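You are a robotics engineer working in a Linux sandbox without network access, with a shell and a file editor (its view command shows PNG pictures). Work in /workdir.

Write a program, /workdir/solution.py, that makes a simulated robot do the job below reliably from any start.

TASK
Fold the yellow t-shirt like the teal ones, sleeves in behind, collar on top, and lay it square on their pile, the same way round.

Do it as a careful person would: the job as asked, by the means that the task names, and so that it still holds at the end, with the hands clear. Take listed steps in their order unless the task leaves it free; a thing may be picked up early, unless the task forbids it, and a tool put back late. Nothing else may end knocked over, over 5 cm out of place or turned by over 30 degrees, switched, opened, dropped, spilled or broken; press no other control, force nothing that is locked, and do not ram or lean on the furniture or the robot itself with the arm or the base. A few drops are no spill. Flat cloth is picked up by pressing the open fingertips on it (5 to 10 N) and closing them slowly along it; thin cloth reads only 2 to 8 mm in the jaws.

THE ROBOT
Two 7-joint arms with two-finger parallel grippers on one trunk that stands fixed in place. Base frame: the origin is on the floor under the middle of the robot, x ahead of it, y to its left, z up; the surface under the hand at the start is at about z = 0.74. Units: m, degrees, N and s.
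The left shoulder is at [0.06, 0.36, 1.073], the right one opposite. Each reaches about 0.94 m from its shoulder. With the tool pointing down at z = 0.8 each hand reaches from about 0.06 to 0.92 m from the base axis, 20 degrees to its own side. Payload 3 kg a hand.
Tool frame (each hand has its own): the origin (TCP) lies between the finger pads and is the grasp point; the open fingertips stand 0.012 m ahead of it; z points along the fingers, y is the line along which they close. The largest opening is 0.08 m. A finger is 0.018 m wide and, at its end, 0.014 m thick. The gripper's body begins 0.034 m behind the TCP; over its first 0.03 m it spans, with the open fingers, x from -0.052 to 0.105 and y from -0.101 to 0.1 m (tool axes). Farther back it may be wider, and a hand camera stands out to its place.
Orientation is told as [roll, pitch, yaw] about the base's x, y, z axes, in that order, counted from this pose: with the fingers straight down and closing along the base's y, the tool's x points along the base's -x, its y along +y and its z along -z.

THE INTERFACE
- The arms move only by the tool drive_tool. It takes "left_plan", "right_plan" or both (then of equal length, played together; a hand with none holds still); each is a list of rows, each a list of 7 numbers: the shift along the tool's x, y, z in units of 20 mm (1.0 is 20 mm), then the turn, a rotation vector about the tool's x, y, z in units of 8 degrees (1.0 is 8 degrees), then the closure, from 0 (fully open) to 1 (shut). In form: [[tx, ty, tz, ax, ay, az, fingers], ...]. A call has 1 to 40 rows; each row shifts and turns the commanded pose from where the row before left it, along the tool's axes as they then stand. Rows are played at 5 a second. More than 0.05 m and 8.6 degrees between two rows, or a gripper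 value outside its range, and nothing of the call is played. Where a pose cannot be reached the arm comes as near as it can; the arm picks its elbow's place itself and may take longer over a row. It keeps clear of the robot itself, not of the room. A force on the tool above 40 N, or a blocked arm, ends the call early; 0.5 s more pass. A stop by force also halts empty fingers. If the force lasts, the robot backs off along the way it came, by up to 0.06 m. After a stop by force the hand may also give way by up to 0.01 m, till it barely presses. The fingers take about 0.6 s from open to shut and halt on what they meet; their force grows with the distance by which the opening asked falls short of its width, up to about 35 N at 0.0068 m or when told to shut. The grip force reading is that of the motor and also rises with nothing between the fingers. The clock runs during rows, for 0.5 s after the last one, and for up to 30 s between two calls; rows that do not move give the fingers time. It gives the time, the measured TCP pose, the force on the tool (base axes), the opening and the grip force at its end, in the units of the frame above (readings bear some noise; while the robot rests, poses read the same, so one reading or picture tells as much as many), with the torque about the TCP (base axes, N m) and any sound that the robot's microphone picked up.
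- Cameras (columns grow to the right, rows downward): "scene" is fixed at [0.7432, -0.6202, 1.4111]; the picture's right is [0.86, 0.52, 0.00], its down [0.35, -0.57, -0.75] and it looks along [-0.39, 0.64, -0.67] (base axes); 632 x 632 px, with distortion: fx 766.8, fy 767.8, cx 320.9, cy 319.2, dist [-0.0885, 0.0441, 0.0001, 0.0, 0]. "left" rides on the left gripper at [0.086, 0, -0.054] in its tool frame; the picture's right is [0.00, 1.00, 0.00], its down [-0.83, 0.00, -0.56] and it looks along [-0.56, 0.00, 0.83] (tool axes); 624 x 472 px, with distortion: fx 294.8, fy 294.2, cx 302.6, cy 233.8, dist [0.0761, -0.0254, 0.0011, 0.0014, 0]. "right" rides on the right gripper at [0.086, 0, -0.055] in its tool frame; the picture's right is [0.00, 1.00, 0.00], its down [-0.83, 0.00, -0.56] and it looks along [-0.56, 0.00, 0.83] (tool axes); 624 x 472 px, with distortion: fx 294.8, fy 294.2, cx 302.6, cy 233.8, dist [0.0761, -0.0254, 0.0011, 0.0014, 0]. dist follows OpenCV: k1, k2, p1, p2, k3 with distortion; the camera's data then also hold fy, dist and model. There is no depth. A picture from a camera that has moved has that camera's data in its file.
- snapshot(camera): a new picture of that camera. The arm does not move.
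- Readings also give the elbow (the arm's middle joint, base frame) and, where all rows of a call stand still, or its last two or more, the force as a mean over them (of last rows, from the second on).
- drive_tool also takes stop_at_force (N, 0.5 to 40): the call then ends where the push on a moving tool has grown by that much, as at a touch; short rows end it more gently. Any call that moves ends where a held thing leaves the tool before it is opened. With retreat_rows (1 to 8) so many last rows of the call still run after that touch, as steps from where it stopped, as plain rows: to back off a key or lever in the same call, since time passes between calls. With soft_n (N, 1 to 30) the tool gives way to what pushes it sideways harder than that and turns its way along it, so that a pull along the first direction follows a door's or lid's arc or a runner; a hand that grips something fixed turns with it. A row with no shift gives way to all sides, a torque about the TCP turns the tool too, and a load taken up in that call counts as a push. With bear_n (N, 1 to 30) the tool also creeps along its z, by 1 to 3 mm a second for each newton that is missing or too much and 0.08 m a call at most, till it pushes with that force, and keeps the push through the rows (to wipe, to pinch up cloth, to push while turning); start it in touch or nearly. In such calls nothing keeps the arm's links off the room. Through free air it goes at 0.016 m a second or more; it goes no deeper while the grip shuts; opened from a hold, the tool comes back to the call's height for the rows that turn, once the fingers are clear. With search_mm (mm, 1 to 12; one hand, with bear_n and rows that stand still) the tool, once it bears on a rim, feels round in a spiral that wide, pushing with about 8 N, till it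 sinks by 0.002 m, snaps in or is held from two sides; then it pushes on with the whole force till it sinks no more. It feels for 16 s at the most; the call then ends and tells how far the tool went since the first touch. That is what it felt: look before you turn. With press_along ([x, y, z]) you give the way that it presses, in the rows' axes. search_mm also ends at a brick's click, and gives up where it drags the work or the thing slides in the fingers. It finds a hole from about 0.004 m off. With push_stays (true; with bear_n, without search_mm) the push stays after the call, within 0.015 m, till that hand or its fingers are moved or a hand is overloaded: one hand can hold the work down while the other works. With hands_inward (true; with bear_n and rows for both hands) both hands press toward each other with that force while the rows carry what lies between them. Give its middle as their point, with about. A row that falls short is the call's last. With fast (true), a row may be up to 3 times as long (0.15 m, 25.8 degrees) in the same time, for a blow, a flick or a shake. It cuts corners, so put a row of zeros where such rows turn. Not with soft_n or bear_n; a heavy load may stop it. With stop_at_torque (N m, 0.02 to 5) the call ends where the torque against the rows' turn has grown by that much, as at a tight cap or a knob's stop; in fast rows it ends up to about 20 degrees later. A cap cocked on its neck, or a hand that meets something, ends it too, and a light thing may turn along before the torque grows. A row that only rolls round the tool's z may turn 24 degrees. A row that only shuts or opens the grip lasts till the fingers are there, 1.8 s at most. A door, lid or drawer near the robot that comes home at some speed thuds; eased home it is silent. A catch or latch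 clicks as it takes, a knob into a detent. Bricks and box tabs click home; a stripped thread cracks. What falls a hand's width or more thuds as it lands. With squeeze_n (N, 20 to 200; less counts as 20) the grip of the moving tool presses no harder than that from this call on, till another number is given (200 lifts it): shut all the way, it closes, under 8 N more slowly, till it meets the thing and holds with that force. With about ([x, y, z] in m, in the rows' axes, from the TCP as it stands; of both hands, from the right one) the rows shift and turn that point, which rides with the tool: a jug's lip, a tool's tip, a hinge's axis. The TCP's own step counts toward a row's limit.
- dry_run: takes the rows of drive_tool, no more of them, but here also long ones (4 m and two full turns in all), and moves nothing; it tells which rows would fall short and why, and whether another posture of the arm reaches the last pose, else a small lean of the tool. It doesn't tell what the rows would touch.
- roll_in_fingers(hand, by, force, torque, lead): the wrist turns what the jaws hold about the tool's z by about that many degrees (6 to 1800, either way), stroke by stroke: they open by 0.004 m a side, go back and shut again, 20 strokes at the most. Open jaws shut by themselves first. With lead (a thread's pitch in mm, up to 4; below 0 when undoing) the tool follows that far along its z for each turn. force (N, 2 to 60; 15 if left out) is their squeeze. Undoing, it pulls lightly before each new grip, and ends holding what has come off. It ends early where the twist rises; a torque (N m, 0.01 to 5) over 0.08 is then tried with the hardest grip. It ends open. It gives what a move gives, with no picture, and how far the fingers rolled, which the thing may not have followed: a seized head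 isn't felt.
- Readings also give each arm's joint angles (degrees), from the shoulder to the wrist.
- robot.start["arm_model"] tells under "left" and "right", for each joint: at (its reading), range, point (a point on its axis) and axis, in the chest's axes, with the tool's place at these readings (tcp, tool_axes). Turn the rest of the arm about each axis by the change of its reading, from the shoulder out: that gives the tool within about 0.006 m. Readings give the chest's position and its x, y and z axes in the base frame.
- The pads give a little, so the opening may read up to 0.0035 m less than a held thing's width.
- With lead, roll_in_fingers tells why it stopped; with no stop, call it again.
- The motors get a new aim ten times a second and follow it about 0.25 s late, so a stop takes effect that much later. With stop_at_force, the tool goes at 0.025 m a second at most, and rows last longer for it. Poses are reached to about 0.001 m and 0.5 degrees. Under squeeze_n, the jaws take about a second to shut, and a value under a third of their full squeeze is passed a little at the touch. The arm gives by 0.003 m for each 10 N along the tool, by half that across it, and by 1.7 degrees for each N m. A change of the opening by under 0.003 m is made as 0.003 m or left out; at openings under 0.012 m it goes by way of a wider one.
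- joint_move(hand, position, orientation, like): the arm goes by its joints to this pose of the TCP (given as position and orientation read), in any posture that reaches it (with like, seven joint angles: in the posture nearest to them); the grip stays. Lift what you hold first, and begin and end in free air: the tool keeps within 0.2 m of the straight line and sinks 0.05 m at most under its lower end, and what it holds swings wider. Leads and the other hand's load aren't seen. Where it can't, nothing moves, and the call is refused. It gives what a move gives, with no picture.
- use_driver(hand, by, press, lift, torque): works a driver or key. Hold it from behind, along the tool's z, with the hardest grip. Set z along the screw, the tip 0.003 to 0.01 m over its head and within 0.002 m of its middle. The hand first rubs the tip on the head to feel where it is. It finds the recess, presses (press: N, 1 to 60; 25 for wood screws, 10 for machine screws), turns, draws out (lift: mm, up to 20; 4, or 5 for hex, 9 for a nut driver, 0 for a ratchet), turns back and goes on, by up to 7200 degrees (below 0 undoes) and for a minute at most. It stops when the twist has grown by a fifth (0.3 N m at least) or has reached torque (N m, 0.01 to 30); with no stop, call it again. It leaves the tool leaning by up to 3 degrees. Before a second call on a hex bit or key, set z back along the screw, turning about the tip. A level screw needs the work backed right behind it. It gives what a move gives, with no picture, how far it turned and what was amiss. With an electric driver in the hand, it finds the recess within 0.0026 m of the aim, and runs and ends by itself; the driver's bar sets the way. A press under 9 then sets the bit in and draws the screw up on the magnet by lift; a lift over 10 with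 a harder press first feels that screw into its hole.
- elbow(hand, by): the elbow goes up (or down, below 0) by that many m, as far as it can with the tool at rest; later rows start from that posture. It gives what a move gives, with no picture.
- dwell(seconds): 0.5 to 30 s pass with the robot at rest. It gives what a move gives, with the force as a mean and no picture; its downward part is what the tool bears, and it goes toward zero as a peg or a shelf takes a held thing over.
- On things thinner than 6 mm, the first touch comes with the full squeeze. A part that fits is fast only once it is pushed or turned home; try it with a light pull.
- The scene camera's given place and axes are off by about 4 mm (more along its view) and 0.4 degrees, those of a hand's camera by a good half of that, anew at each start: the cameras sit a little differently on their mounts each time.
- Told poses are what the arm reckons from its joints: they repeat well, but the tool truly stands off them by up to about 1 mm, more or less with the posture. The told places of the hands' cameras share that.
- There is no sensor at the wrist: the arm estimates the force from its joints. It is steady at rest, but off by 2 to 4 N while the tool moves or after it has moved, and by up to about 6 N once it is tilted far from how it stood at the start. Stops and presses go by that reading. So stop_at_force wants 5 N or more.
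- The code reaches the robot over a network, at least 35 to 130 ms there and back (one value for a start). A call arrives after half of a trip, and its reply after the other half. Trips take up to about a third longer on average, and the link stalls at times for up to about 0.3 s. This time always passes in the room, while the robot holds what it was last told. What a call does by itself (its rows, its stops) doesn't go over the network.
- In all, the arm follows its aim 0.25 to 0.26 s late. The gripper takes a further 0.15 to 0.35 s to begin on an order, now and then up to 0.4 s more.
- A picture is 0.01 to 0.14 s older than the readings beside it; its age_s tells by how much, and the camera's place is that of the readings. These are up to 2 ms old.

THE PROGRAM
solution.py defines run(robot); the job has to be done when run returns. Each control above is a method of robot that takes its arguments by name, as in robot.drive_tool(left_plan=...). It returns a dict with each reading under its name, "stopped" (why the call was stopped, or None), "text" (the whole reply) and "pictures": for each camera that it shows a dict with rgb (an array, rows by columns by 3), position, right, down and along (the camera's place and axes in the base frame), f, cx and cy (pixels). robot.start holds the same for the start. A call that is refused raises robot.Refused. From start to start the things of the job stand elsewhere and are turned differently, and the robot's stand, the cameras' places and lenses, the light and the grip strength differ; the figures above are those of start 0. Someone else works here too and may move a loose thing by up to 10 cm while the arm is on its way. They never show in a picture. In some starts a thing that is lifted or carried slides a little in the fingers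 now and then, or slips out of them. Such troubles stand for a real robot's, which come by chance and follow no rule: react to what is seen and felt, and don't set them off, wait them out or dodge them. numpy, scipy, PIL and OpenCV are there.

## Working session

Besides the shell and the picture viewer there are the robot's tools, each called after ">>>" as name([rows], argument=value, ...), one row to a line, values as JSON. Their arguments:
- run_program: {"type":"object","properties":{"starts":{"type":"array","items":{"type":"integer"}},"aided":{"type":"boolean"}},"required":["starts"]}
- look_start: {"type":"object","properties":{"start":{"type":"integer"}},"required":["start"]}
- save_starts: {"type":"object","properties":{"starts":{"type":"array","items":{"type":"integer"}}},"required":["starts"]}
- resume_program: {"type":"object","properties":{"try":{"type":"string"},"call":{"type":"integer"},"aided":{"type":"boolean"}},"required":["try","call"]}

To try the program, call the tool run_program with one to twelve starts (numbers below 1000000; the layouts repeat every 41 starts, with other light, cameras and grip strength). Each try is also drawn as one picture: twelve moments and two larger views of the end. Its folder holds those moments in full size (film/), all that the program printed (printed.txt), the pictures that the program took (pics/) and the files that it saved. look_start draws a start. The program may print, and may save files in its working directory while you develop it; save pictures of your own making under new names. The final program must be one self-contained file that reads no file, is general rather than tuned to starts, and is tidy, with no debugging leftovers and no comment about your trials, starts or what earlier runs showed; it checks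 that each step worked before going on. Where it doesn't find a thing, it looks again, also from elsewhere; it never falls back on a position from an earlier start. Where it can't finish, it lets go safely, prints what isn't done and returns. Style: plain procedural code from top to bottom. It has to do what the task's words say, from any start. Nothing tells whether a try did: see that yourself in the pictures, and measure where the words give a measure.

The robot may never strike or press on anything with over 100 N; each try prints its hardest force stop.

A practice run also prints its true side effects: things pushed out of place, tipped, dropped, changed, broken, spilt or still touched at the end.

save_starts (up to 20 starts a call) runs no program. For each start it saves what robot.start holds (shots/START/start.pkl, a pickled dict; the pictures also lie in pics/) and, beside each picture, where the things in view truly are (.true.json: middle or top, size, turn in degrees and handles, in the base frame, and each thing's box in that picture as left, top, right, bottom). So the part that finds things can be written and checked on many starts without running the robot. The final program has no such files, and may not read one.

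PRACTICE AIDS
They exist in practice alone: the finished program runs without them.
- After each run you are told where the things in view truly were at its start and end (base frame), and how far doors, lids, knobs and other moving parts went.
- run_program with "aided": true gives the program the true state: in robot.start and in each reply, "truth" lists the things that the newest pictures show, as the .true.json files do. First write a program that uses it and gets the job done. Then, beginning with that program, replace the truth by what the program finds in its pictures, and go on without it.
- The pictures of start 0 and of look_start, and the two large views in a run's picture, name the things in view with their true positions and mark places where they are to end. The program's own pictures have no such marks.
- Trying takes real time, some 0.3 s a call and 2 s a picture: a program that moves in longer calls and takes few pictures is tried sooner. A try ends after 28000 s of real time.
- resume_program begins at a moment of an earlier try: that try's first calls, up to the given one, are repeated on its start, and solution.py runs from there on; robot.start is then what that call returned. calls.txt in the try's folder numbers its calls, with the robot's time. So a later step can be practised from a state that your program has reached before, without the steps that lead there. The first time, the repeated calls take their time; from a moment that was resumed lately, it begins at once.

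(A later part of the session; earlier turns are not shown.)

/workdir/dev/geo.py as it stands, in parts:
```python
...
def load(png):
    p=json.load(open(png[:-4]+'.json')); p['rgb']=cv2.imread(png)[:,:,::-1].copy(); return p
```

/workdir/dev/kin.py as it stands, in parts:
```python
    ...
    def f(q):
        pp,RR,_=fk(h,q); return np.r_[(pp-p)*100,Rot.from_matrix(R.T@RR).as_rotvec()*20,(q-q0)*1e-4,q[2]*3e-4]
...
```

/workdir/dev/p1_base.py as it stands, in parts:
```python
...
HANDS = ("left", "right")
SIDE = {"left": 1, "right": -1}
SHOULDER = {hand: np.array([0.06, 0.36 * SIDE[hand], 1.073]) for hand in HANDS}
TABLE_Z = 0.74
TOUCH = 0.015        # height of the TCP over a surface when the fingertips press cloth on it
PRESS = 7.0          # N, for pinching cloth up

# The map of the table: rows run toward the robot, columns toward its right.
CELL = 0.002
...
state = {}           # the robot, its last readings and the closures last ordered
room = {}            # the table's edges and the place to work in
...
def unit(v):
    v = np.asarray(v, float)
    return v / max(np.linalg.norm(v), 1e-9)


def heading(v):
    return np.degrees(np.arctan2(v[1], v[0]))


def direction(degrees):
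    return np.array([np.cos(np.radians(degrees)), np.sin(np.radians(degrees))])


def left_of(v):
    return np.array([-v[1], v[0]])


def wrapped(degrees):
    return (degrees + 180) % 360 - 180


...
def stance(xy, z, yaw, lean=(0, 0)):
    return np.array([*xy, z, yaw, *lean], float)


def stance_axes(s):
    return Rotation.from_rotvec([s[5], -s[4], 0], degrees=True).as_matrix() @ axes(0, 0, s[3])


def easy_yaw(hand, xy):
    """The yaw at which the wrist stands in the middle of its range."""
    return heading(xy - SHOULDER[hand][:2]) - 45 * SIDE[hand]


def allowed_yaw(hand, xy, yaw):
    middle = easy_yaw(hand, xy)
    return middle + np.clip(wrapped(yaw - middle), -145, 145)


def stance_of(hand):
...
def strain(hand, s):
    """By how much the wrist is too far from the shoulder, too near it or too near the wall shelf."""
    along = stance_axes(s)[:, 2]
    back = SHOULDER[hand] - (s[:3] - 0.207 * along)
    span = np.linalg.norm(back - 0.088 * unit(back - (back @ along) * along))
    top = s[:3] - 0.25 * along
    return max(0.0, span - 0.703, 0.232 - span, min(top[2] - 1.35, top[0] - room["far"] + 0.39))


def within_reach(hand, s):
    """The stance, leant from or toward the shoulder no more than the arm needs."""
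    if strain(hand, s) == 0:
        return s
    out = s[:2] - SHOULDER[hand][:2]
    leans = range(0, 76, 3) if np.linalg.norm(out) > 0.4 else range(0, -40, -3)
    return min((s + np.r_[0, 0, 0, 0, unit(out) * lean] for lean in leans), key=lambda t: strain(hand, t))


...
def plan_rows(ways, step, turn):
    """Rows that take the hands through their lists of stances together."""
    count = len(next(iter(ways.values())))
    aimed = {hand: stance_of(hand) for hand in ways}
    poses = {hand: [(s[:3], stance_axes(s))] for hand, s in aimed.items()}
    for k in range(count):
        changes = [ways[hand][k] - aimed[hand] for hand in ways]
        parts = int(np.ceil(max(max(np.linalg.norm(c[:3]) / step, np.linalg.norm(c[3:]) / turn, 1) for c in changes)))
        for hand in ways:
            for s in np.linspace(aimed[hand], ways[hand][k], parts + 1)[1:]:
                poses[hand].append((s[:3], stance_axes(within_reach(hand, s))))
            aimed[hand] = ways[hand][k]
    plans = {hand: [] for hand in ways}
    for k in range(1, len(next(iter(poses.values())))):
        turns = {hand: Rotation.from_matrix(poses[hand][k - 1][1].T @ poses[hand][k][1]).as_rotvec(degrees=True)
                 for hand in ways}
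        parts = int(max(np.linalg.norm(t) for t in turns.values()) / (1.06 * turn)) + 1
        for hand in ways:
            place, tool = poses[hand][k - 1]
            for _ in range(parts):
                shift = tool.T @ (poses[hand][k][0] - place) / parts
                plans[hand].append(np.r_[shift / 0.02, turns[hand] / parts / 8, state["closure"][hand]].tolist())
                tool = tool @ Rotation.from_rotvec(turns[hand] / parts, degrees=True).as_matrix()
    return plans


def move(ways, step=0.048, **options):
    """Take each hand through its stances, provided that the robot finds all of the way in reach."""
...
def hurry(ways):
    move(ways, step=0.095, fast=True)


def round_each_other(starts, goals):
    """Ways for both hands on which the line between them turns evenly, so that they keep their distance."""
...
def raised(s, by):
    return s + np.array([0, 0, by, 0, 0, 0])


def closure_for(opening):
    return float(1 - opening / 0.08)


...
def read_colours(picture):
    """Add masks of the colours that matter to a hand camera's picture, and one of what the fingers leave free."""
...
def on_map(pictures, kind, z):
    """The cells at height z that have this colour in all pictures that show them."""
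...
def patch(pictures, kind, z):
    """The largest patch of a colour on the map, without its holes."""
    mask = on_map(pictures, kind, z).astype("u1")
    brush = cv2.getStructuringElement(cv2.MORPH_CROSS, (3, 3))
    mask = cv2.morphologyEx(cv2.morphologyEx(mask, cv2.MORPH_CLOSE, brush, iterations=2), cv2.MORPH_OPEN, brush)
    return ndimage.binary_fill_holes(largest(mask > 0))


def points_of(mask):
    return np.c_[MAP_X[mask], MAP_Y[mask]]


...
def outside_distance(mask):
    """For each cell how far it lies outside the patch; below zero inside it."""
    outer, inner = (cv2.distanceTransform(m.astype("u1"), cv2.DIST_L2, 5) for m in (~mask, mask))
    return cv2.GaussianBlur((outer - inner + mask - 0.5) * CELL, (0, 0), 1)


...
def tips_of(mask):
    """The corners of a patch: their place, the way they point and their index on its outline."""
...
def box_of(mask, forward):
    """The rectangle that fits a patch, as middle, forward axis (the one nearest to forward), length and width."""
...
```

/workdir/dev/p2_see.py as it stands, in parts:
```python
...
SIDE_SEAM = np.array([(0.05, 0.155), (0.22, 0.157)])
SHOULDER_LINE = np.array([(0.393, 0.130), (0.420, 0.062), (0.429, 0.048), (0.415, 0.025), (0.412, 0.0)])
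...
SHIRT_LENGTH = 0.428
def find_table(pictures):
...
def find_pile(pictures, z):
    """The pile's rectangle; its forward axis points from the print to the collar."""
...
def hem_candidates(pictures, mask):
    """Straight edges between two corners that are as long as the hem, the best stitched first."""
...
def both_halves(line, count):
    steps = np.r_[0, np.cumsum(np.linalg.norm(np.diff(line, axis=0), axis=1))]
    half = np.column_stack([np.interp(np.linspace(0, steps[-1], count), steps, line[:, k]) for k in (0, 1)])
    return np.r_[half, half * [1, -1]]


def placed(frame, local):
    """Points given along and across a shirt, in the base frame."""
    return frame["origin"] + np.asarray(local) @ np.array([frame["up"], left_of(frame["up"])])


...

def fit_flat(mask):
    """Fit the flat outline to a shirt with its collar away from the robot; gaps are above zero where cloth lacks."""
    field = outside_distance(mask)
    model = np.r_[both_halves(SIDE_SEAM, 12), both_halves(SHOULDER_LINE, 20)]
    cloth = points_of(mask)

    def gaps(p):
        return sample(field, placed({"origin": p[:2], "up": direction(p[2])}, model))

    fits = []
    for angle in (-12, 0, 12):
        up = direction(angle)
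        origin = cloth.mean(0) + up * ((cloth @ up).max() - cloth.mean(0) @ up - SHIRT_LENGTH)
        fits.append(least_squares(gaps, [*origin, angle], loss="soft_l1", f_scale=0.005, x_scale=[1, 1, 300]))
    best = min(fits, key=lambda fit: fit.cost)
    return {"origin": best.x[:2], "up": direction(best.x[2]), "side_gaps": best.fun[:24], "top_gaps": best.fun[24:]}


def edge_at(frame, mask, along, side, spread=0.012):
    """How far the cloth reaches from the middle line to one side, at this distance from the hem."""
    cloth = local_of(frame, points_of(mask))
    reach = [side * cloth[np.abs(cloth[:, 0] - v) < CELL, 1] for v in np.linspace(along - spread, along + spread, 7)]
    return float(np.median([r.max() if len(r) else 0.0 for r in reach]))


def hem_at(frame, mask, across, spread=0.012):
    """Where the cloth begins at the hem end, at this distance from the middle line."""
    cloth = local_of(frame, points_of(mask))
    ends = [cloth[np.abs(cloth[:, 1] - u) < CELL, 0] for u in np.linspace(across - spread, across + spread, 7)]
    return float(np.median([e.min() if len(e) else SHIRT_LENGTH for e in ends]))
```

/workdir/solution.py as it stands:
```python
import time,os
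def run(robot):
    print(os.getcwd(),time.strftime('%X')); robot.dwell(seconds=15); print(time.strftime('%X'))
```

View /workdir/dev/o.png

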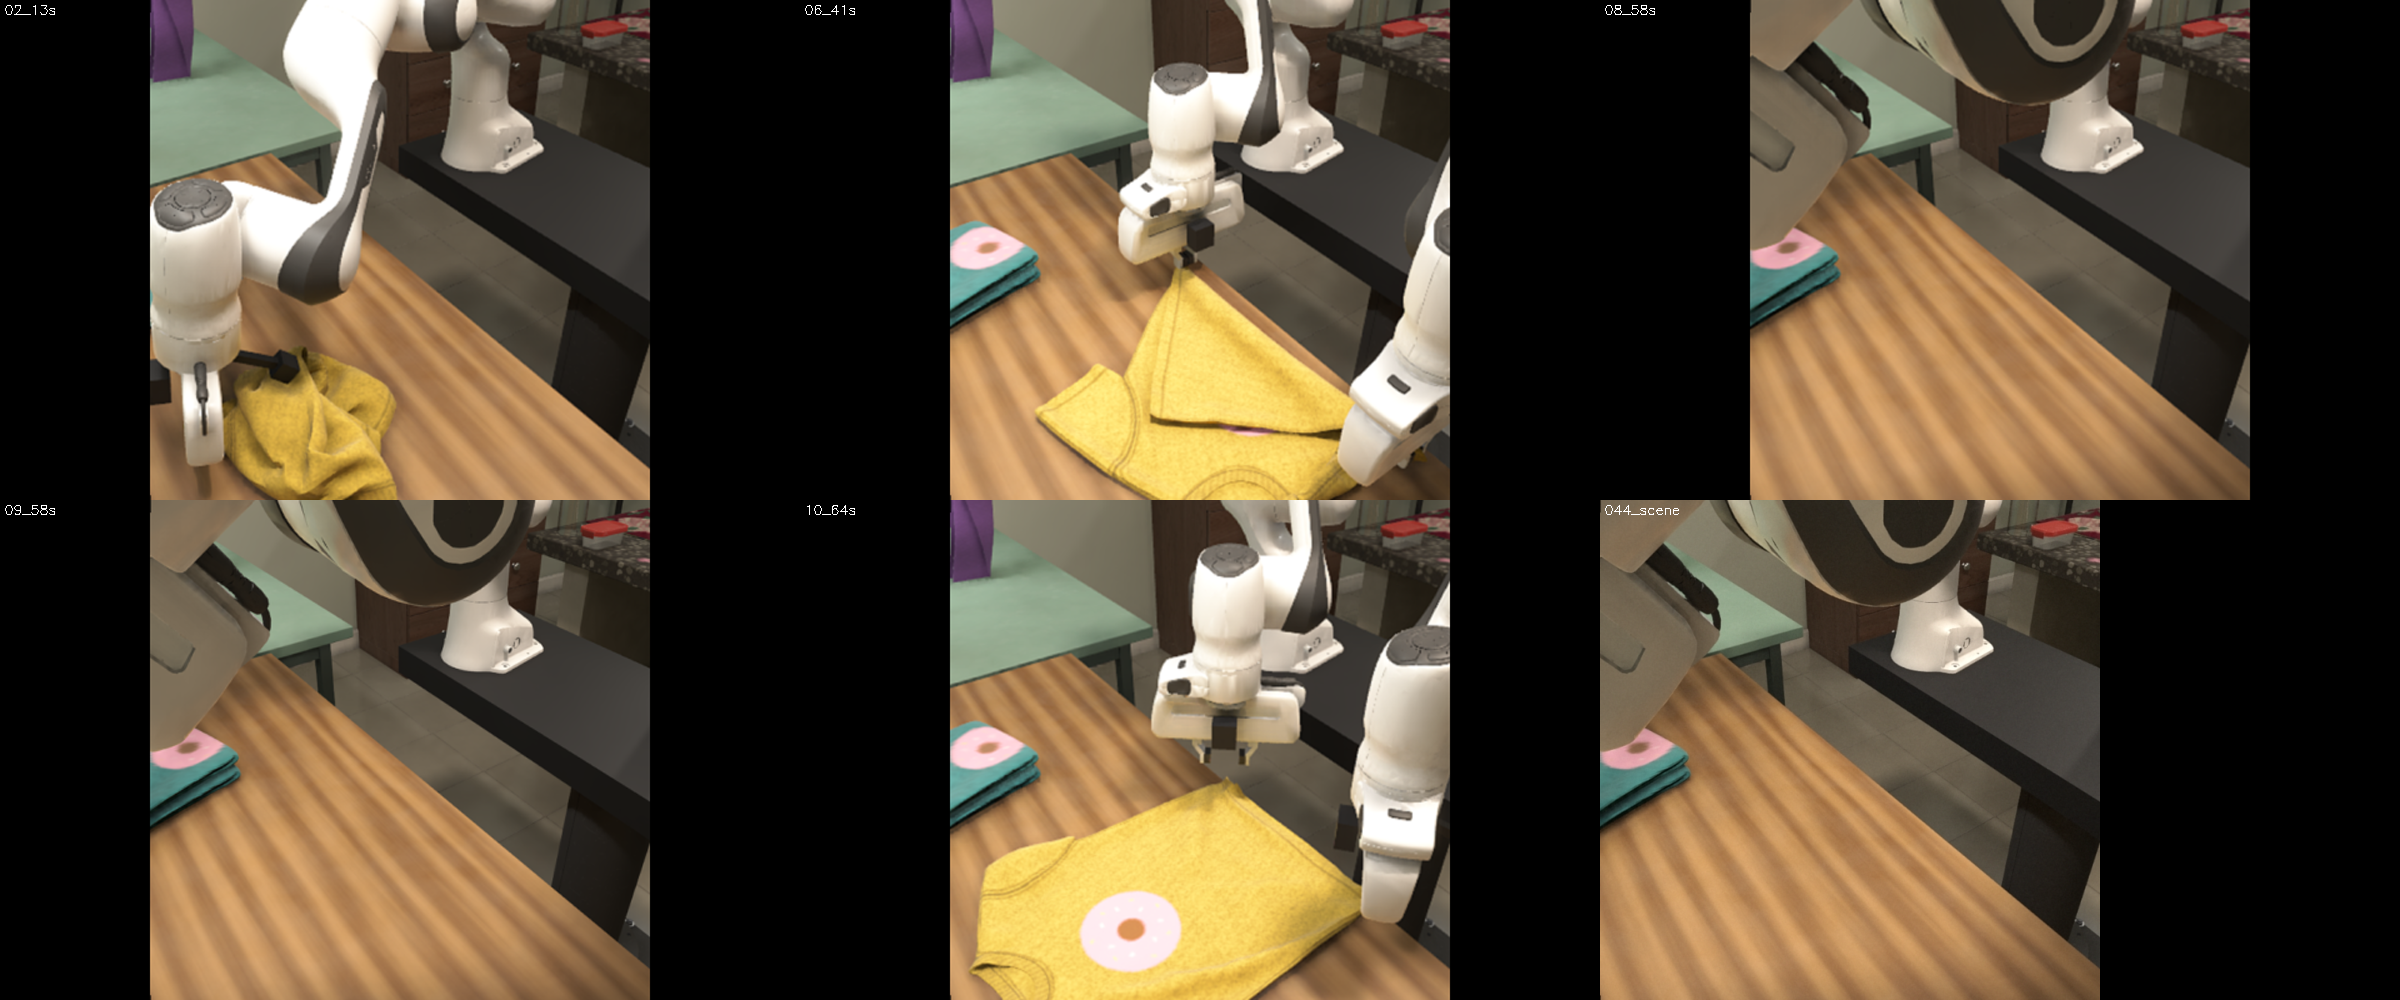

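```bash
cd /workdir; cat > dev/t3.py <<'E'
import json,glob,pickle
exec(open('dev/p1_base.py').read()+open('dev/p2_see.py').read())
out=[]
for s in range(40):
    th=sum([json.load(open(f))['things'] for f in glob.glob(f'shots/{s}/pics/*.true.json')],[])
    t=[t for t in th if t['name'].startswith('fold')]
    if not t: print(s,'no pile',{t['name'] for t in th}); continue
    t=max(t,key=lambda t:t['centre'][2]); c=np.array(t['centre'][:2]); up=direction(t['yaw']+90)
    st=pickle.load(open(f'shots/{s}/start.pkl','rb'))
    tb=find_table([read_colours(st['pictures'][h]) for h in HANDS]) or {'far':0,'left':0}
    out.append((s,*c,t['yaw']+90,np.linalg.norm(c+0.115*up-SHOULDER['right'][:2]),np.linalg.norm(c-0.115*up-SHOULDER['right'][:2]),tb['far'],tb['far']-(c+0.115*up)[0],np.linalg.norm(c-0.1*up+0.08*left_of(up)-SHOULDER['left'][:2])))
for o in sorted(out,key=lambda o:-o[4]): print('%2d c %.2f %.2f hd %3.0f rfar %.2f rnear %.2f far %.2f wall %.2f left-r %.2f'%o)
E
python3 dev/t3.py
```

```text
25 no pile {'yellow t-shirt'}
39 c 0.80 -0.44 hd  12 rfar 0.85 rnear 0.63 far 1.03 wall 0.12 left-r 0.97
10 c 0.74 -0.31 hd  16 rfar 0.80 rnear 0.57 far 0.98 wall 0.13 left-r 0.84
27 c 0.72 -0.35 hd -21 rfar 0.77 rnear 0.56 far 1.04 wall 0.21 left-r 0.85
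 0 c 0.70 -0.60 hd  27 rfar 0.76 rnear 0.61 far 0.93 wall 0.13 left-r 1.06
29 c 0.69 -0.36 hd -20 rfar 0.74 rnear 0.53 far 0.94 wall 0.14 left-r 0.84
 1 c 0.69 -0.34 hd   1 rfar 0.74 rnear 0.51 far 1.03 wall 0.23 left-r 0.81
22 c 0.68 -0.45 hd -22 rfar 0.74 rnear 0.51 far 0.93 wall 0.15 left-r 0.90
12 c 0.67 -0.52 hd  18 rfar 0.73 rnear 0.54 far 1.04 wall 0.26 left-r 0.97
31 c 0.69 -0.36 hd -31 rfar 0.73 rnear 0.53 far 0.93 wall 0.14 left-r 0.84
17 c 0.65 -0.57 hd  17 rfar 0.73 rnear 0.54 far 0.89 wall 0.13 left-r 1.01
34 c 0.67 -0.46 hd  19 rfar 0.72 rnear 0.52 far 1.03 wall 0.25 left-r 0.92
 7 c 0.66 -0.52 hd  29 rfar 0.71 rnear 0.55 far 0.93 wall 0.17 left-r 0.98
14 c 0.65 -0.42 hd  -8 rfar 0.71 rnear 0.48 far 0.94 wall 0.17 left-r 0.85
30 c 0.65 -0.31 hd  15 rfar 0.71 rnear 0.48 far 1.03 wall 0.27 left-r 0.78
21 c 0.65 -0.48 hd  14 rfar 0.70 rnear 0.50 far 0.98 wall 0.22 left-r 0.92
 2 c 0.59 -0.58 hd  -9 rfar 0.69 rnear 0.47 far 0.83 wall 0.13 left-r 0.96
19 c 0.55 -0.66 hd -27 rfar 0.68 rnear 0.45 far 0.93 wall 0.28 left-r 1.00
28 c 0.58 -0.57 hd -26 rfar 0.68 rnear 0.45 far 0.99 wall 0.30 left-r 0.94
 4 c 0.62 -0.37 hd   9 rfar 0.68 rnear 0.45 far 0.99 wall 0.26 left-r 0.81
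33 c 0.58 -0.58 hd   2 rfar 0.67 rnear 0.47 far 0.83 wall 0.13 left-r 0.96
 9 c 0.56 -0.65 hd  10 rfar 0.67 rnear 0.50 far 0.93 wall 0.26 left-r 1.03
38 c 0.62 -0.35 hd  22 rfar 0.67 rnear 0.45 far 0.88 wall 0.16 left-r 0.80
15 c 0.62 -0.48 hd  33 rfar 0.66 rnear 0.50 far 0.98 wall 0.26 left-r 0.94
20 c 0.57 -0.56 hd  -3 rfar 0.66 rnear 0.44 far 0.88 wall 0.19 left-r 0.93
32 c 0.60 -0.51 hd  22 rfar 0.65 rnear 0.47 far 0.93 wall 0.22 left-r 0.93
 8 c 0.60 -0.42 hd  21 rfar 0.65 rnear 0.45 far 0.93 wall 0.22 left-r 0.85
 3 c 0.55 -0.55 hd  -8 rfar 0.63 rnear 0.41 far 0.83 wall 0.18 left-r 0.91
16 c 0.57 -0.34 hd  11 rfar 0.63 rnear 0.40 far 0.88 wall 0.20 left-r 0.76
18 c 0.55 -0.44 hd -13 rfar 0.61 rnear 0.38 far 0.83 wall 0.17 left-r 0.81
23 c 0.53 -0.55 hd  21 rfar 0.59 rnear 0.43 far 0.93 wall 0.30 left-r 0.94
11 c 0.53 -0.41 hd -20 rfar 0.59 rnear 0.37 far 0.93 wall 0.29 left-r 0.77
13 c 0.54 -0.40 hd  23 rfar 0.59 rnear 0.39 far 0.88 wall 0.23 left-r 0.81
36 c 0.51 -0.50 hd  -1 rfar 0.58 rnear 0.36 far 0.93 wall 0.31 left-r 0.86
 6 c 0.54 -0.43 hd  22 rfar 0.58 rnear 0.39 far 0.93 wall 0.29 left-r 0.84
37 c 0.53 -0.36 hd -27 rfar 0.58 rnear 0.37 far 0.93 wall 0.30 left-r 0.74
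35 c 0.52 -0.42 hd   5 rfar 0.58 rnear 0.35 far 0.93 wall 0.30 left-r 0.79
 5 c 0.45 -0.63 hd  -2 rfar 0.57 rnear 0.38 far 0.83 wall 0.27 left-r 0.95
24 c 0.49 -0.39 hd -15 rfar 0.54 rnear 0.32 far 0.83 wall 0.23 left-r 0.74
26 c 0.44 -0.52 hd  34 rfar 0.48 rnear 0.36 far 0.83 wall 0.30 left-r 0.90
```

```bash
cd /workdir; python3 - <<'E'
s=open('dev/p1_base.py').read()
s=s.replace('''PRESS = 7.0          # N, for pinching cloth up
''','''PRESS = 7.5          # N, for pinching cloth up
# The corners of the gripper's body and of its camera, in the tool frame.
BODY = np.array([(x, y, -0.036) for x in (-0.025, 0.025) for y in (-0.102, 0.102)] +
                [(0.106, y, z) for y in (-0.02, 0.02) for z in (-0.036, -0.08)] +
                [(-0.052, y, -0.06) for y in (-0.102, 0.102)])
''')
s=s.replace('''def allowed_yaw(hand, xy, yaw):
    middle = easy_yaw(hand, xy)
    return middle + np.clip(wrapped(yaw - middle), -145, 145)
''','''def yaw_for(hand, xy, closing, turn=0.0):
    """The yaw at which the fingers close along this line and the wrist has most room for a later turn."""
    middle = easy_yaw(hand, xy) - turn / 2
    return middle + (heading(closing) - middle) % 180 - 90
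''')
s=s.replace('''    """By how much the wrist is too far from the shoulder, too near it or too near the wall shelf."""
    along = stance_axes(s)[:, 2]
''','''    """By how much the wrist is too far from the shoulder or too near it, the wall or the shelf on the wall."""
    tool = stance_axes(s)
    along = tool[:, 2]
''')
s=s.replace('''    return max(0.0, span - 0.703, 0.232 - span, min(top[2] - 1.35, top[0] - room["far"] + 0.39))
''','''    shelf = min(top[2] - 1.35, top[0] - room["far"] + 0.39)
    wall = s[0] + (BODY @ tool[0]).max() - room["far"] + 0.02
    return max(0.0, span - 0.703, 0.232 - span, shelf, wall)
''')
s=s.replace('''    """The stance, leant from or toward the shoulder no more than the arm needs."""
    if strain(hand, s) == 0:
        return s
    out = s[:2] - SHOULDER[hand][:2]
    leans = range(0, 76, 3) if np.linalg.norm(out) > 0.4 else range(0, -40, -3)
    return min((s + np.r_[0, 0, 0, 0, unit(out) * lean] for lean in leans), key=lambda t: strain(hand, t))
''','''    """The stance, leant from or toward the shoulder no more than the arm needs, with the body clear of the table."""
    if strain(hand, s) > 0:
        out = s[:2] - SHOULDER[hand][:2]
        leans = range(0, 76, 3) if np.linalg.norm(out) > 0.4 else range(0, -40, -3)
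        s = min((s + np.r_[0, 0, 0, 0, unit(out) * lean] for lean in leans), key=lambda t: strain(hand, t))
    return raised(s, max(0.0, TABLE_Z + 0.012 - s[2] - (BODY @ stance_axes(s)[2]).min()))
''')
s=s.replace('''                poses[hand].append((s[:3], stance_axes(within_reach(hand, s))))
''','''                s = within_reach(hand, s)
                poses[hand].append((s[:3], stance_axes(s)))
''')
open('dev/p1_base.py','w').write(s)
s=open('dev/p2_see.py').read()
s=s.replace('''def fit_flat(mask):
    """Fit the flat outline to a shirt with its collar away from the robot; gaps are above zero where cloth lacks."""
    field = outside_distance(mask)
    model = np.r_[both_halves(SIDE_SEAM, 12), both_halves(SHOULDER_LINE, 20)]
''','''def fit_flat(mask, folded=0):
    """Fit the flat outline, less its folded side, to a shirt that lies with its collar away from the robot."""
    field = outside_distance(mask)
    model = np.r_[both_halves(SIDE_SEAM, 12), both_halves(SHOULDER_LINE, 20)]
    model = model[folded * model[:, 1] < 0.08]
''')
s=s.replace('''"side_gaps": best.fun[:24], "top_gaps": best.fun[24:]}''','''"gaps": np.abs(best.fun)}''')
open('dev/p2_see.py','w').write(s)
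E
cat > dev/p3_hands.py <<'E'


# ---------------------------------------------------------------- handling cloth

def touching(hand, xy, yaw, lean=0, thickness=0.0):
    """The stance in which both fingertips touch the cloth, leant across their closing line if the arm needs it."""
    leans = sorted(range(-39, 19, 3), key=lambda other: abs(other - lean))
    stances = [stance(xy, TABLE_Z + thickness + TOUCH, yaw, other * direction(yaw)) for other in leans]
    best = min(stances, key=lambda s: strain(hand, s) + strain(hand, raised(s, 0.03)))
    if strain(hand, best) > 0.008:
        raise RuntimeError("the cloth lies out of the %s hand's reach" % hand)
    return best


def check_hold(hands):
    for hand in hands:
        if state["reading"][hand + "_width"] < 0.0007:
            raise RuntimeError("the %s hand holds no cloth" % hand)


def pinch(goals, opening, inward=None):
    """Press the open fingertips on the cloth and close them; the finger on the inward side, if any, stays put."""
    for hand in goals:
        state["closure"][hand] = closure_for(opening)
    above = {hand: raised(s, 0.08) for hand, s in goals.items()}
    if len(goals) == 2:
        ways = round_each_other({hand: stance_of(hand) for hand in HANDS}, above)
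    else:
        ways = {hand: [s] for hand, s in above.items()}
    hurry({hand: ways[hand] + [raised(s, 0.03), raised(s, 0.005)] for hand, s in goals.items()})
    closures = np.linspace(closure_for(opening), 1, int(opening / 0.0049) + 1).tolist()
    plans = {}
    for hand, s in goals.items():
        creep = np.sign(stance_axes(s)[:2, 1] @ inward[hand]) * opening / 2 / (len(closures) - 1) if inward else 0
        plans[hand] = ([[0, 0, 0, 0, 0, 0, closures[0]]] * 6 +
                       [[0, float(creep / 0.02), 0, 0, 0, 0, closure] for closure in closures[1:]] +
                       [[0, 0, 0, 0, 0, 0, 1.0]] * 2) if inward else [[0, 0, 0, 0, 0, 0, closures[0]]] * 6 + [[0, 0, 0, 0, 0, 0, 1.0]]
    drive(plans, bear_n=PRESS)
    check_hold(goals)


def carry(ways, **options):
    move(ways, **options)
    check_hold(ways)


def let_go(hands, opening=0.035):
    closure = closure_for(opening)
    drive({hand: [[0, 0, 0, 0, 0, 0, closure], [0, 0, -1, 0, 0, 0, closure], [0, 0, -1.5, 0, 0, 0, closure]]
           for hand in hands})


def look():
    """Both hands go up and look down at the shirt; gives the pictures and the shirt's patch."""
    state["closure"] = {hand: 0.0 for hand in HANDS}
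    starts = {hand: raised(stance_of(hand), max(0.0, 0.9 - stance_of(hand)[2])) for hand in HANDS}
    goals = {hand: stance((room["near"] + 0.13, room["middle"] + 0.17 * SIDE[hand]), 1.17, 0, (-8, 0))
             for hand in HANDS}
    ways = round_each_other(starts, goals)
    hurry({hand: [starts[hand]] + ways[hand] for hand in HANDS})
    pictures = [snapshot(hand) for hand in HANDS]
    shirt = patch(pictures, "shirt", TABLE_Z + 0.006)
    if shirt.sum() * CELL ** 2 < 0.01:
        raise RuntimeError("the yellow t-shirt is not in sight")
    return pictures, shirt


def parked(hand):
    return stance((0.38, 0.5 * SIDE[hand]), 1.12, 0)


def survey():
    room["far"] = 0.83
    hurry({"left": [stance((0.40, 0.15), 1.15, 0, (-20, 0))], "right": [stance((0.40, -0.42), 1.15, 0)]})
    pictures = [snapshot(hand) for hand in HANDS]
    room.update(find_table(pictures))
    room["pile"] = find_pile(pictures, PILE_Z - 0.01)
    room["middle"] = max(0.0, points_of(patch(pictures, "teal", PILE_Z - 0.01))[:, 1].max() + 0.26)
    room["front"] = max(room["near"] + 0.035, 0.34)


PILE_Z = 0.782
E
cat > dev/p4_job.py <<'E'


# ---------------------------------------------------------------- spreading the shirt out

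def draw_out(shirt):
    """Hang the heap up by its leftmost tip and trail it to the left, so that it lies in a line."""
    tip = max(tips_of(shirt), key=lambda tip: tip["at"][1])
    spot = tip["at"] - 0.02 * tip["out"]
    hurry({"right": [parked("right")]})
    goal = touching("left", spot, yaw_for("left", spot, left_of(tip["out"])), thickness=0.005)
    pinch({"left": goal}, 0.045)
    x, end = room["front"] + 0.09, min(room["middle"] + 0.26, room["left"] - 0.06)
    carry({"left": [raised(goal, 0.1)] + [stance((x, end - back), z, -90)
                                          for back, z in ((0.42, 1.26), (0.42, 1.19), (0.06, 0.85), (0.0, 0.79))]})
    let_go(["left"])


def pair(x, y, half, z, yaws):
    return {hand: stance((x, y + half * SIDE[hand]), z, yaws[hand]) for hand in HANDS}


def through(pairs):
    return {hand: [p[hand] for p in pairs] for hand in HANDS}


def hang_up(x, y, z, yaws, widest):
    """Lift what both hands hold and draw it just taut; gives half the distance between the hands."""
    starts = {hand: raised(stance_of(hand), 0.06) for hand in HANDS}
    half = min(np.linalg.norm((starts["left"] - starts["right"])[:2]) / 2 - 0.005, widest - 0.01)
    ways = round_each_other(starts, pair(x, y, half, z, yaws))
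    carry({hand: [starts[hand]] + ways[hand] for hand in HANDS})
    carry(through([pair(x, y, widest, z, yaws)]), stop_at_force=5)
    return np.linalg.norm((stance_of("left") - stance_of("right"))[:2]) / 2 - 0.004


def stretch(tips):
    """Hold the shirt taut between two tips and lay it down, trailing it toward the robot."""
    tips = dict(zip(HANDS, sorted(tips, key=lambda tip: -tip["at"][1])))
    goals, yaws = {}, {}
    for hand, tip in tips.items():
        spot = tip["at"] - 0.02 * tip["out"]
        turn = wrapped(90 * SIDE[hand] - heading(tip["out"]))
        goals[hand] = touching(hand, spot, yaw_for(hand, spot, left_of(tip["out"]), turn), thickness=0.002)
        yaws[hand] = goals[hand][3] + turn
    pinch(goals, 0.04)
    x, y = room["front"] + 0.01, min(0.1, room["left"] - 0.28)
    half = hang_up(x + 0.2, y, 1.1, yaws, 0.22)
    carry(through([pair(x + out, y, half, z, yaws) for out, z in ((0.32, 1.09), (0.3, 1.03), (0.05, 0.8), (0, 0.77))]))
    let_go(HANDS)


def lay_by_hem(hem):
    """Hold the shirt up by the corners of its hem and lay it down with the collar away from the robot."""
    corners = dict(zip(HANDS, sorted((end["at"] for end in hem["ends"]), key=lambda at: -at[1])))
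    along = unit(corners["left"] - corners["right"])
    flipped = left_of(along) @ hem["inward"] > 0
    goals, inward, hanging, lying = {}, {}, {}, {}
    for hand in HANDS:
        toward = -SIDE[hand] * along
        bisector = unit(toward + hem["inward"])
        kind, inset, opening = V["hem"]
        if kind == "bis":
            spot, closing, extra = corners[hand] + inset * bisector, bisector, -90 * SIDE[hand] * flipped
        elif kind == "straddle":
            spot, closing, extra = corners[hand] + inset * bisector, left_of(bisector), 90 * SIDE[hand] * flipped
        else:
            spot, closing, extra = corners[hand] + inset * hem["inward"] + 0.018 * toward, hem["inward"], 0
        turn = 90 - heading(along)
        inward[hand] = closing
        goals[hand] = touching(hand, spot, yaw_for(hand, spot, closing, turn + extra))
        hanging[hand] = goals[hand][3] + turn + extra / 2
        lying[hand] = goals[hand][3] + turn + extra
    pinch(goals, opening, inward if kind != "straddle" else None)
    x, y = room["front"] + 0.01, room["middle"]
    half = hang_up(x + 0.22, y, 1.2, hanging, 0.146)
    out = min(0.47, room["far"] - 0.08 - x, 0.06 + np.sqrt(0.9 ** 2 - (0.36 + y - half) ** 2) - x)
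    carry(through([pair(x + out, y, half, 1.2, hanging), pair(x + out - 0.01, y, half, 1.14, hanging),
                   pair(x + 0.05, y, half, 0.8, lying), pair(x, y, half, 0.767, lying)]))
    let_go(HANDS)


def spread_out():
    """Work the shirt until it lies flat on its front, hem nearest; gives its patch."""
    last = None
    for _ in range(V["rounds"]):
        pictures, shirt = look()
        frame = fit_flat(shirt)
        hems = [hem for hem in hem_candidates(pictures, shirt) if hem["stitch"] > 0.045]
        tips = tips_of(shirt)
        ends = max(((a, b) for a in tips for b in tips), key=lambda e: np.linalg.norm(e[0]["at"] - e[1]["at"]))
        face_up = (on_map(pictures, "pink", TABLE_Z) & shirt).sum() * CELL ** 2 > 0.003
        log("flat", frame["gaps"].mean(), frame["gaps"].max(), heading(frame["up"]), face_up, [h["stitch"] for h in hems])
        if frame["gaps"].mean() < 0.008 and frame["gaps"].max() < 0.028:
            return shirt
        try:
            if hems:
                lay_by_hem(hems[0])
                last = "hem"
            elif np.linalg.norm(ends[0]["at"] - ends[1]["at"]) > 0.34 and last != "stretch":
                stretch(ends)
                last = "stretch"
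            else:
                draw_out(shirt)
                last = "line"
        except RuntimeError as trouble:
            log("trouble", trouble)
            let_go(HANDS)
    raise RuntimeError("the shirt would not spread out")


# ---------------------------------------------------------------- folding

def turn_over(targets, rest, leans=None):
    """Take what the hands hold along a low arch to their targets, ending this far over the table."""
    ways = {}
    for hand, target in targets.items():
        start = stance_of(hand)
        goal = np.r_[target, TABLE_Z + TOUCH + rest, start[3], start[4:] + (leans[hand] if leans else 0)]
        height = V["arch"] * np.linalg.norm(target - start[:2]) / 2
        ways[hand] = [raised(start + (goal - start) * (1 - np.cos(a)) / 2, height * np.sin(a))
                      for a in np.linspace(0, np.pi, 11)[1:]]
    carry(ways)
    peek()
    let_go(targets)


def fold_side(shirt, frame, side, line):
    """Fold one side with its sleeve over the back, along a line this far from the middle."""
    sleeve_hand, hem_hand = HANDS[::side]
    inward = -side * left_of(frame["up"])
    inset, opening = V["side"]
    goals, targets = {}, {}
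    for hand, along in ((sleeve_hand, 0.33), (hem_hand, hem_at(frame, shirt, 0.12 * side) + 0.035)):
        edge = edge_at(frame, shirt, along, side)
        log("edge", hand, along, edge)
        spot = placed(frame, (along, side * (edge - inset)))
        goals[hand] = touching(hand, spot, heading(frame["up"]))
        targets[hand] = placed(frame, (along, side * (2 * line - (edge - inset - opening / 2))))
    pinch(goals, opening, {hand: inward for hand in HANDS})
    turn_over(targets, 0.014, {hand: -inward * V["sidelean"] for hand in HANDS})


def fold_in_half(shirt, length):
    """Fold the hem up to the shoulders, after drawing the shirt nearer if they lie too far away."""
    strip = box_of(shirt, (1, 0))
    log("strip", strip)
    up = strip["up"]
    frame = {"origin": strip["middle"] + up * (strip["length"] / 2 - SHIRT_LENGTH), "up": up}
    inset, opening = V["half"]
    nearer = max(0.0, frame["origin"][0] - 0.37)
    goals, targets = {}, {}
    for hand in HANDS:
        across = SIDE[hand] * (edge_at(frame, shirt, 0.05, SIDE[hand]) - 0.02)
        along = hem_at(frame, shirt, across, 0.006) + inset
        goals[hand] = touching(hand, placed(frame, (along, across)), heading(up) - 90 * SIDE[hand], 12, 0.004)
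        targets[hand] = placed(frame, (2 * (SHIRT_LENGTH - length) - along - opening / 2 - nearer, across))
    pinch(goals, opening, {hand: up for hand in HANDS})
    if nearer > 0:
        carry({hand: [stance_of(hand) + np.r_[-nearer * up, 0.005, 0, 0, 0]] for hand in HANDS}, step=0.025)
    turn_over(targets, 0.022)


def look_at_pile():
    pile = room["pile"]
    hurry({"left": [parked("left")], "right": [stance(pile["middle"] - (0.02, 0), 1.05, 0, (-15, 0))]})
    room["pile"] = find_pile([snapshot("right")], PILE_Z - 0.01)
    return room["pile"]


def lay_on_pile(shirt, pile):
    """Lift the folded shirt by the middle of its fold, turn it round and trail it onto the pile."""
    packet = box_of(shirt, (1, 0))
    log("packet", packet, "pile", pile)
    inset, opening = V["pack"]
    spot = packet["middle"] - packet["up"] * (packet["length"] / 2 - inset)
    hurry({"left": [parked("left")]})
    goal = touching("right", spot, heading(packet["up"]) + 90, thickness=0.008)
    pinch({"right": goal}, opening, {"right": packet["up"]})
    hang = packet["length"] - inset - opening / 2
    end = pile["middle"] + pile["up"] * (packet["length"] / 2 - hang)
    yaw = max(heading(pile["up"]) - 90, easy_yaw("right", end) - 158)
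    top = PILE_Z + TOUCH + hang
    over = V["over"]
    carry({"right": [stance(spot + packet["up"] * hang * 0.8, top - 0.04, goal[3]),
                     stance(spot + packet["up"] * hang * 0.8, top + 0.04, goal[3]),
                     stance(end + pile["up"] * (hang + over), top + 0.04, yaw)]})
    peek()
    carry({"right": [stance(end + pile["up"] * (hang + over), top - 0.02, yaw),
                     stance(end + pile["up"] * (hang - 0.04), top - 0.03, yaw),
                     stance(end + pile["up"] * 0.025, PILE_Z + TOUCH + 0.04, yaw),
                     stance(end, PILE_Z + TOUCH + 0.012, yaw)]}, step=0.025)
    peek()
    let_go(["right"], 0.05)


def run(robot):
    state.update(robot=robot, reading=robot.start, closure={hand: 0.0 for hand in HANDS})
    try:
        survey()
        shirt = spread_out()
        fold_side(shirt, fit_flat(shirt), -1, 0.095)
        shirt = look()[1]
        fold_side(shirt, fit_flat(shirt, -1), 1, 0.095)
        fold_in_half(look()[1], 0.225)
        look()
        pile = look_at_pile()
        lay_on_pile(look()[1], pile)
        look_at_pile()
    except RuntimeError as trouble:
        print("Not done:", trouble)
E
cat > dev/p9_dev.py <<'E'


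# ================= development only
import os, pickle, time
np.set_printoptions(precision=3, suppress=True, linewidth=250)
START = int(os.getcwd().split("start")[-1].split("_")[0]) if "start" in os.getcwd() else 0
V = dict(hem=("bis", 0.025, 0.03), side=(0.018, 0.03), half=(0.018, 0.03), pack=(0.015, 0.04), arch=0.7, sidelean=0,
         over=0.03, rounds=6, limit=230)
exec(open("/workdir/dev/variants.py").read())
def log(*a):
    with open("log.txt", "a") as f:
        print("%.1f" % state["reading"]["time_s"], *[round(float(x), 4) if isinstance(x, (float, np.floating)) else x for x in a], file=f)
_drive, _look, _snapshot = drive, look, snapshot
def drive(plans, **options):
    if state["reading"]["time_s"] > V["limit"]:
        raise KeyboardInterrupt
    try:
        _drive(plans, **options)
    finally:
        r = state["reading"]
        log("   ", len(next(iter(plans.values()))), *options, *["%s %s %s w%.1f F%s" % (h[0], np.round(r[h + "_position"], 3), np.round(stance_of(h)[3:]), 1000 * r[h + "_width"], np.round(r[h + "_wrist_force"])) for h in plans], r["stopped"] or "")
def snapshot(hand):
    r = state["robot"].snapshot(camera=hand)
    state["truth"] = r.get("truth")
    return read_colours(r["pictures"][hand])
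def look():
    pictures, shirt = _look()
    n = state["looks"] = state.get("looks", -1) + 1
    tee = [t for t in state["truth"] or [] if t["name"][0] == "y"]
    keep = [{k: v for k, v in p.items() if k == "rgb" or np.ndim(v) < 2} for p in pictures]
    pickle.dump((keep, tee[0] if tee else None, dict(room), state.get("did", "")), open("l%02d.pkl" % n, "wb"))
    log("LOOK", n, tee and (tee[0]["top_z"], tee[0]["lies_open"]))
    return pictures, shirt
def peek():
    state["robot"].snapshot(camera="scene")
def _named(f):
    def g(*a, **k):
        log("==", f.__name__); state["did"] = f.__name__
        return f(*a, **k)
    return g
for _n in "draw_out stretch lay_by_hem fold_side fold_in_half lay_on_pile".split():
    globals()[_n] = _named(globals()[_n])
_run = run
def run(robot):
    try:
        _run(robot)
    except KeyboardInterrupt:
        print("LIMIT")
    log("END", V)
E
cat > dev/variants.py <<'E'
V["hem"]=[("bis",0.025,0.03),("perp",0.018,0.03),("straddle",0.03,0.03),("bis",0.018,0.03)][START%4]
V["side"]=V["half"]=[(0.02,0.03),(0.012,0.03),(0.016,0.022)][START%3]
V["pack"]=[(0.015,0.04),(0.028,0.04)][START//6%2]
E
cat > dev/build.sh <<'E'
cd /workdir; cat dev/p1_base.py dev/p2_see.py dev/p3_hands.py dev/p4_job.py > solution.py
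[ "$1" = final ] || cat dev/p9_dev.py >> solution.py
python3 -c "import ast;ast.parse(open('solution.py').read())"
E
sh dev/build.sh; cat dev/kin.py dev/stages.py
```

```text
import numpy as np,pickle
from scipy.spatial.transform import Rotation as Rot
from scipy.optimize import least_squares
M=pickle.load(open('/workdir/shots/0/start.pkl','rb'))['arm_model']
R0=np.diag([-1.,1,-1])
def ori(r=0,p=0,y=0): return Rot.from_euler('xyz',[r,p,y],degrees=True).as_matrix()@R0
def fk(h,q):
    m=M[h]; R=np.eye(3); t=np.zeros(3); pts=[]
    for i in range(7):
        p=np.array(m['point'][i]); pts.append(R@p+t)
        Ri=Rot.from_rotvec(np.radians(q[i]-m['at'][i])*np.array(m['axis'][i])).as_matrix()
        t=t+R@(p-Ri@p); R=R@Ri
    return R@np.array(m['tcp'])+t+[0,0,1.073],R@np.array(m['tool_axes']).T,np.array(pts)+[0,0,1.073]
def ik(h,p,R,q0=None):
    m=M[h]; lo,hi=np.array(m['range']).T; q0=np.array(m['at'] if q0 is None else q0)
    def f(q):
        pp,RR,_=fk(h,q); return np.r_[(pp-p)*100,Rot.from_matrix(R.T@RR).as_rotvec()*20,(q-q0)*1e-4,q[2]*3e-4]
    s=least_squares(f,np.clip(q0,lo+1,hi-1),bounds=(lo,hi)); return s.x,np.linalg.norm(s.fun[:6])
import sys,glob; sys.path.insert(0,'/workdir/dev')
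from lib import *
run=sys.argv[1]; names=sys.argv[2].split(','); cols=int(sys.argv[3])
tiles=[]
for d in sorted(glob.glob(f'runs/{run}_start*'),key=lambda s:int(s.split('start')[-1])):
    for n in names:
        im=np.zeros((280,330,3),'u1')
        if os.path.exists(f'{d}/{n}.pkl'):
            pics,T,near,yc=pickle.load(open(f'{d}/{n}.pkl','rb'))
            o=ortho(pics[0],.745).copy()
            px=lambda p:(int((Y1-p[1])/RES),int((X1-p[0])/RES))
            for p,c in zip(T['own_corners']+[T['neck']],[(255,0,0)]*2+[(0,0,255)]*2+[(0,255,0)]): cv2.circle(o,px(p),2,c,-1)
            j,i=px((near+0.53,yc+0.33)); im=o[i:i+280,j:j+330].copy()
        cv2.putText(im,d.split('start')[-1]+' '+n,(3,14),0,.5,(255,255,255)); tiles.append(im)
while len(tiles)%cols: tiles.append(tiles[0]*0)
cv2.imwrite('dev/o.png',np.vstack([np.hstack(tiles[i:i+cols]) for i in range(0,len(tiles),cols)])[:,:,::-1])
```

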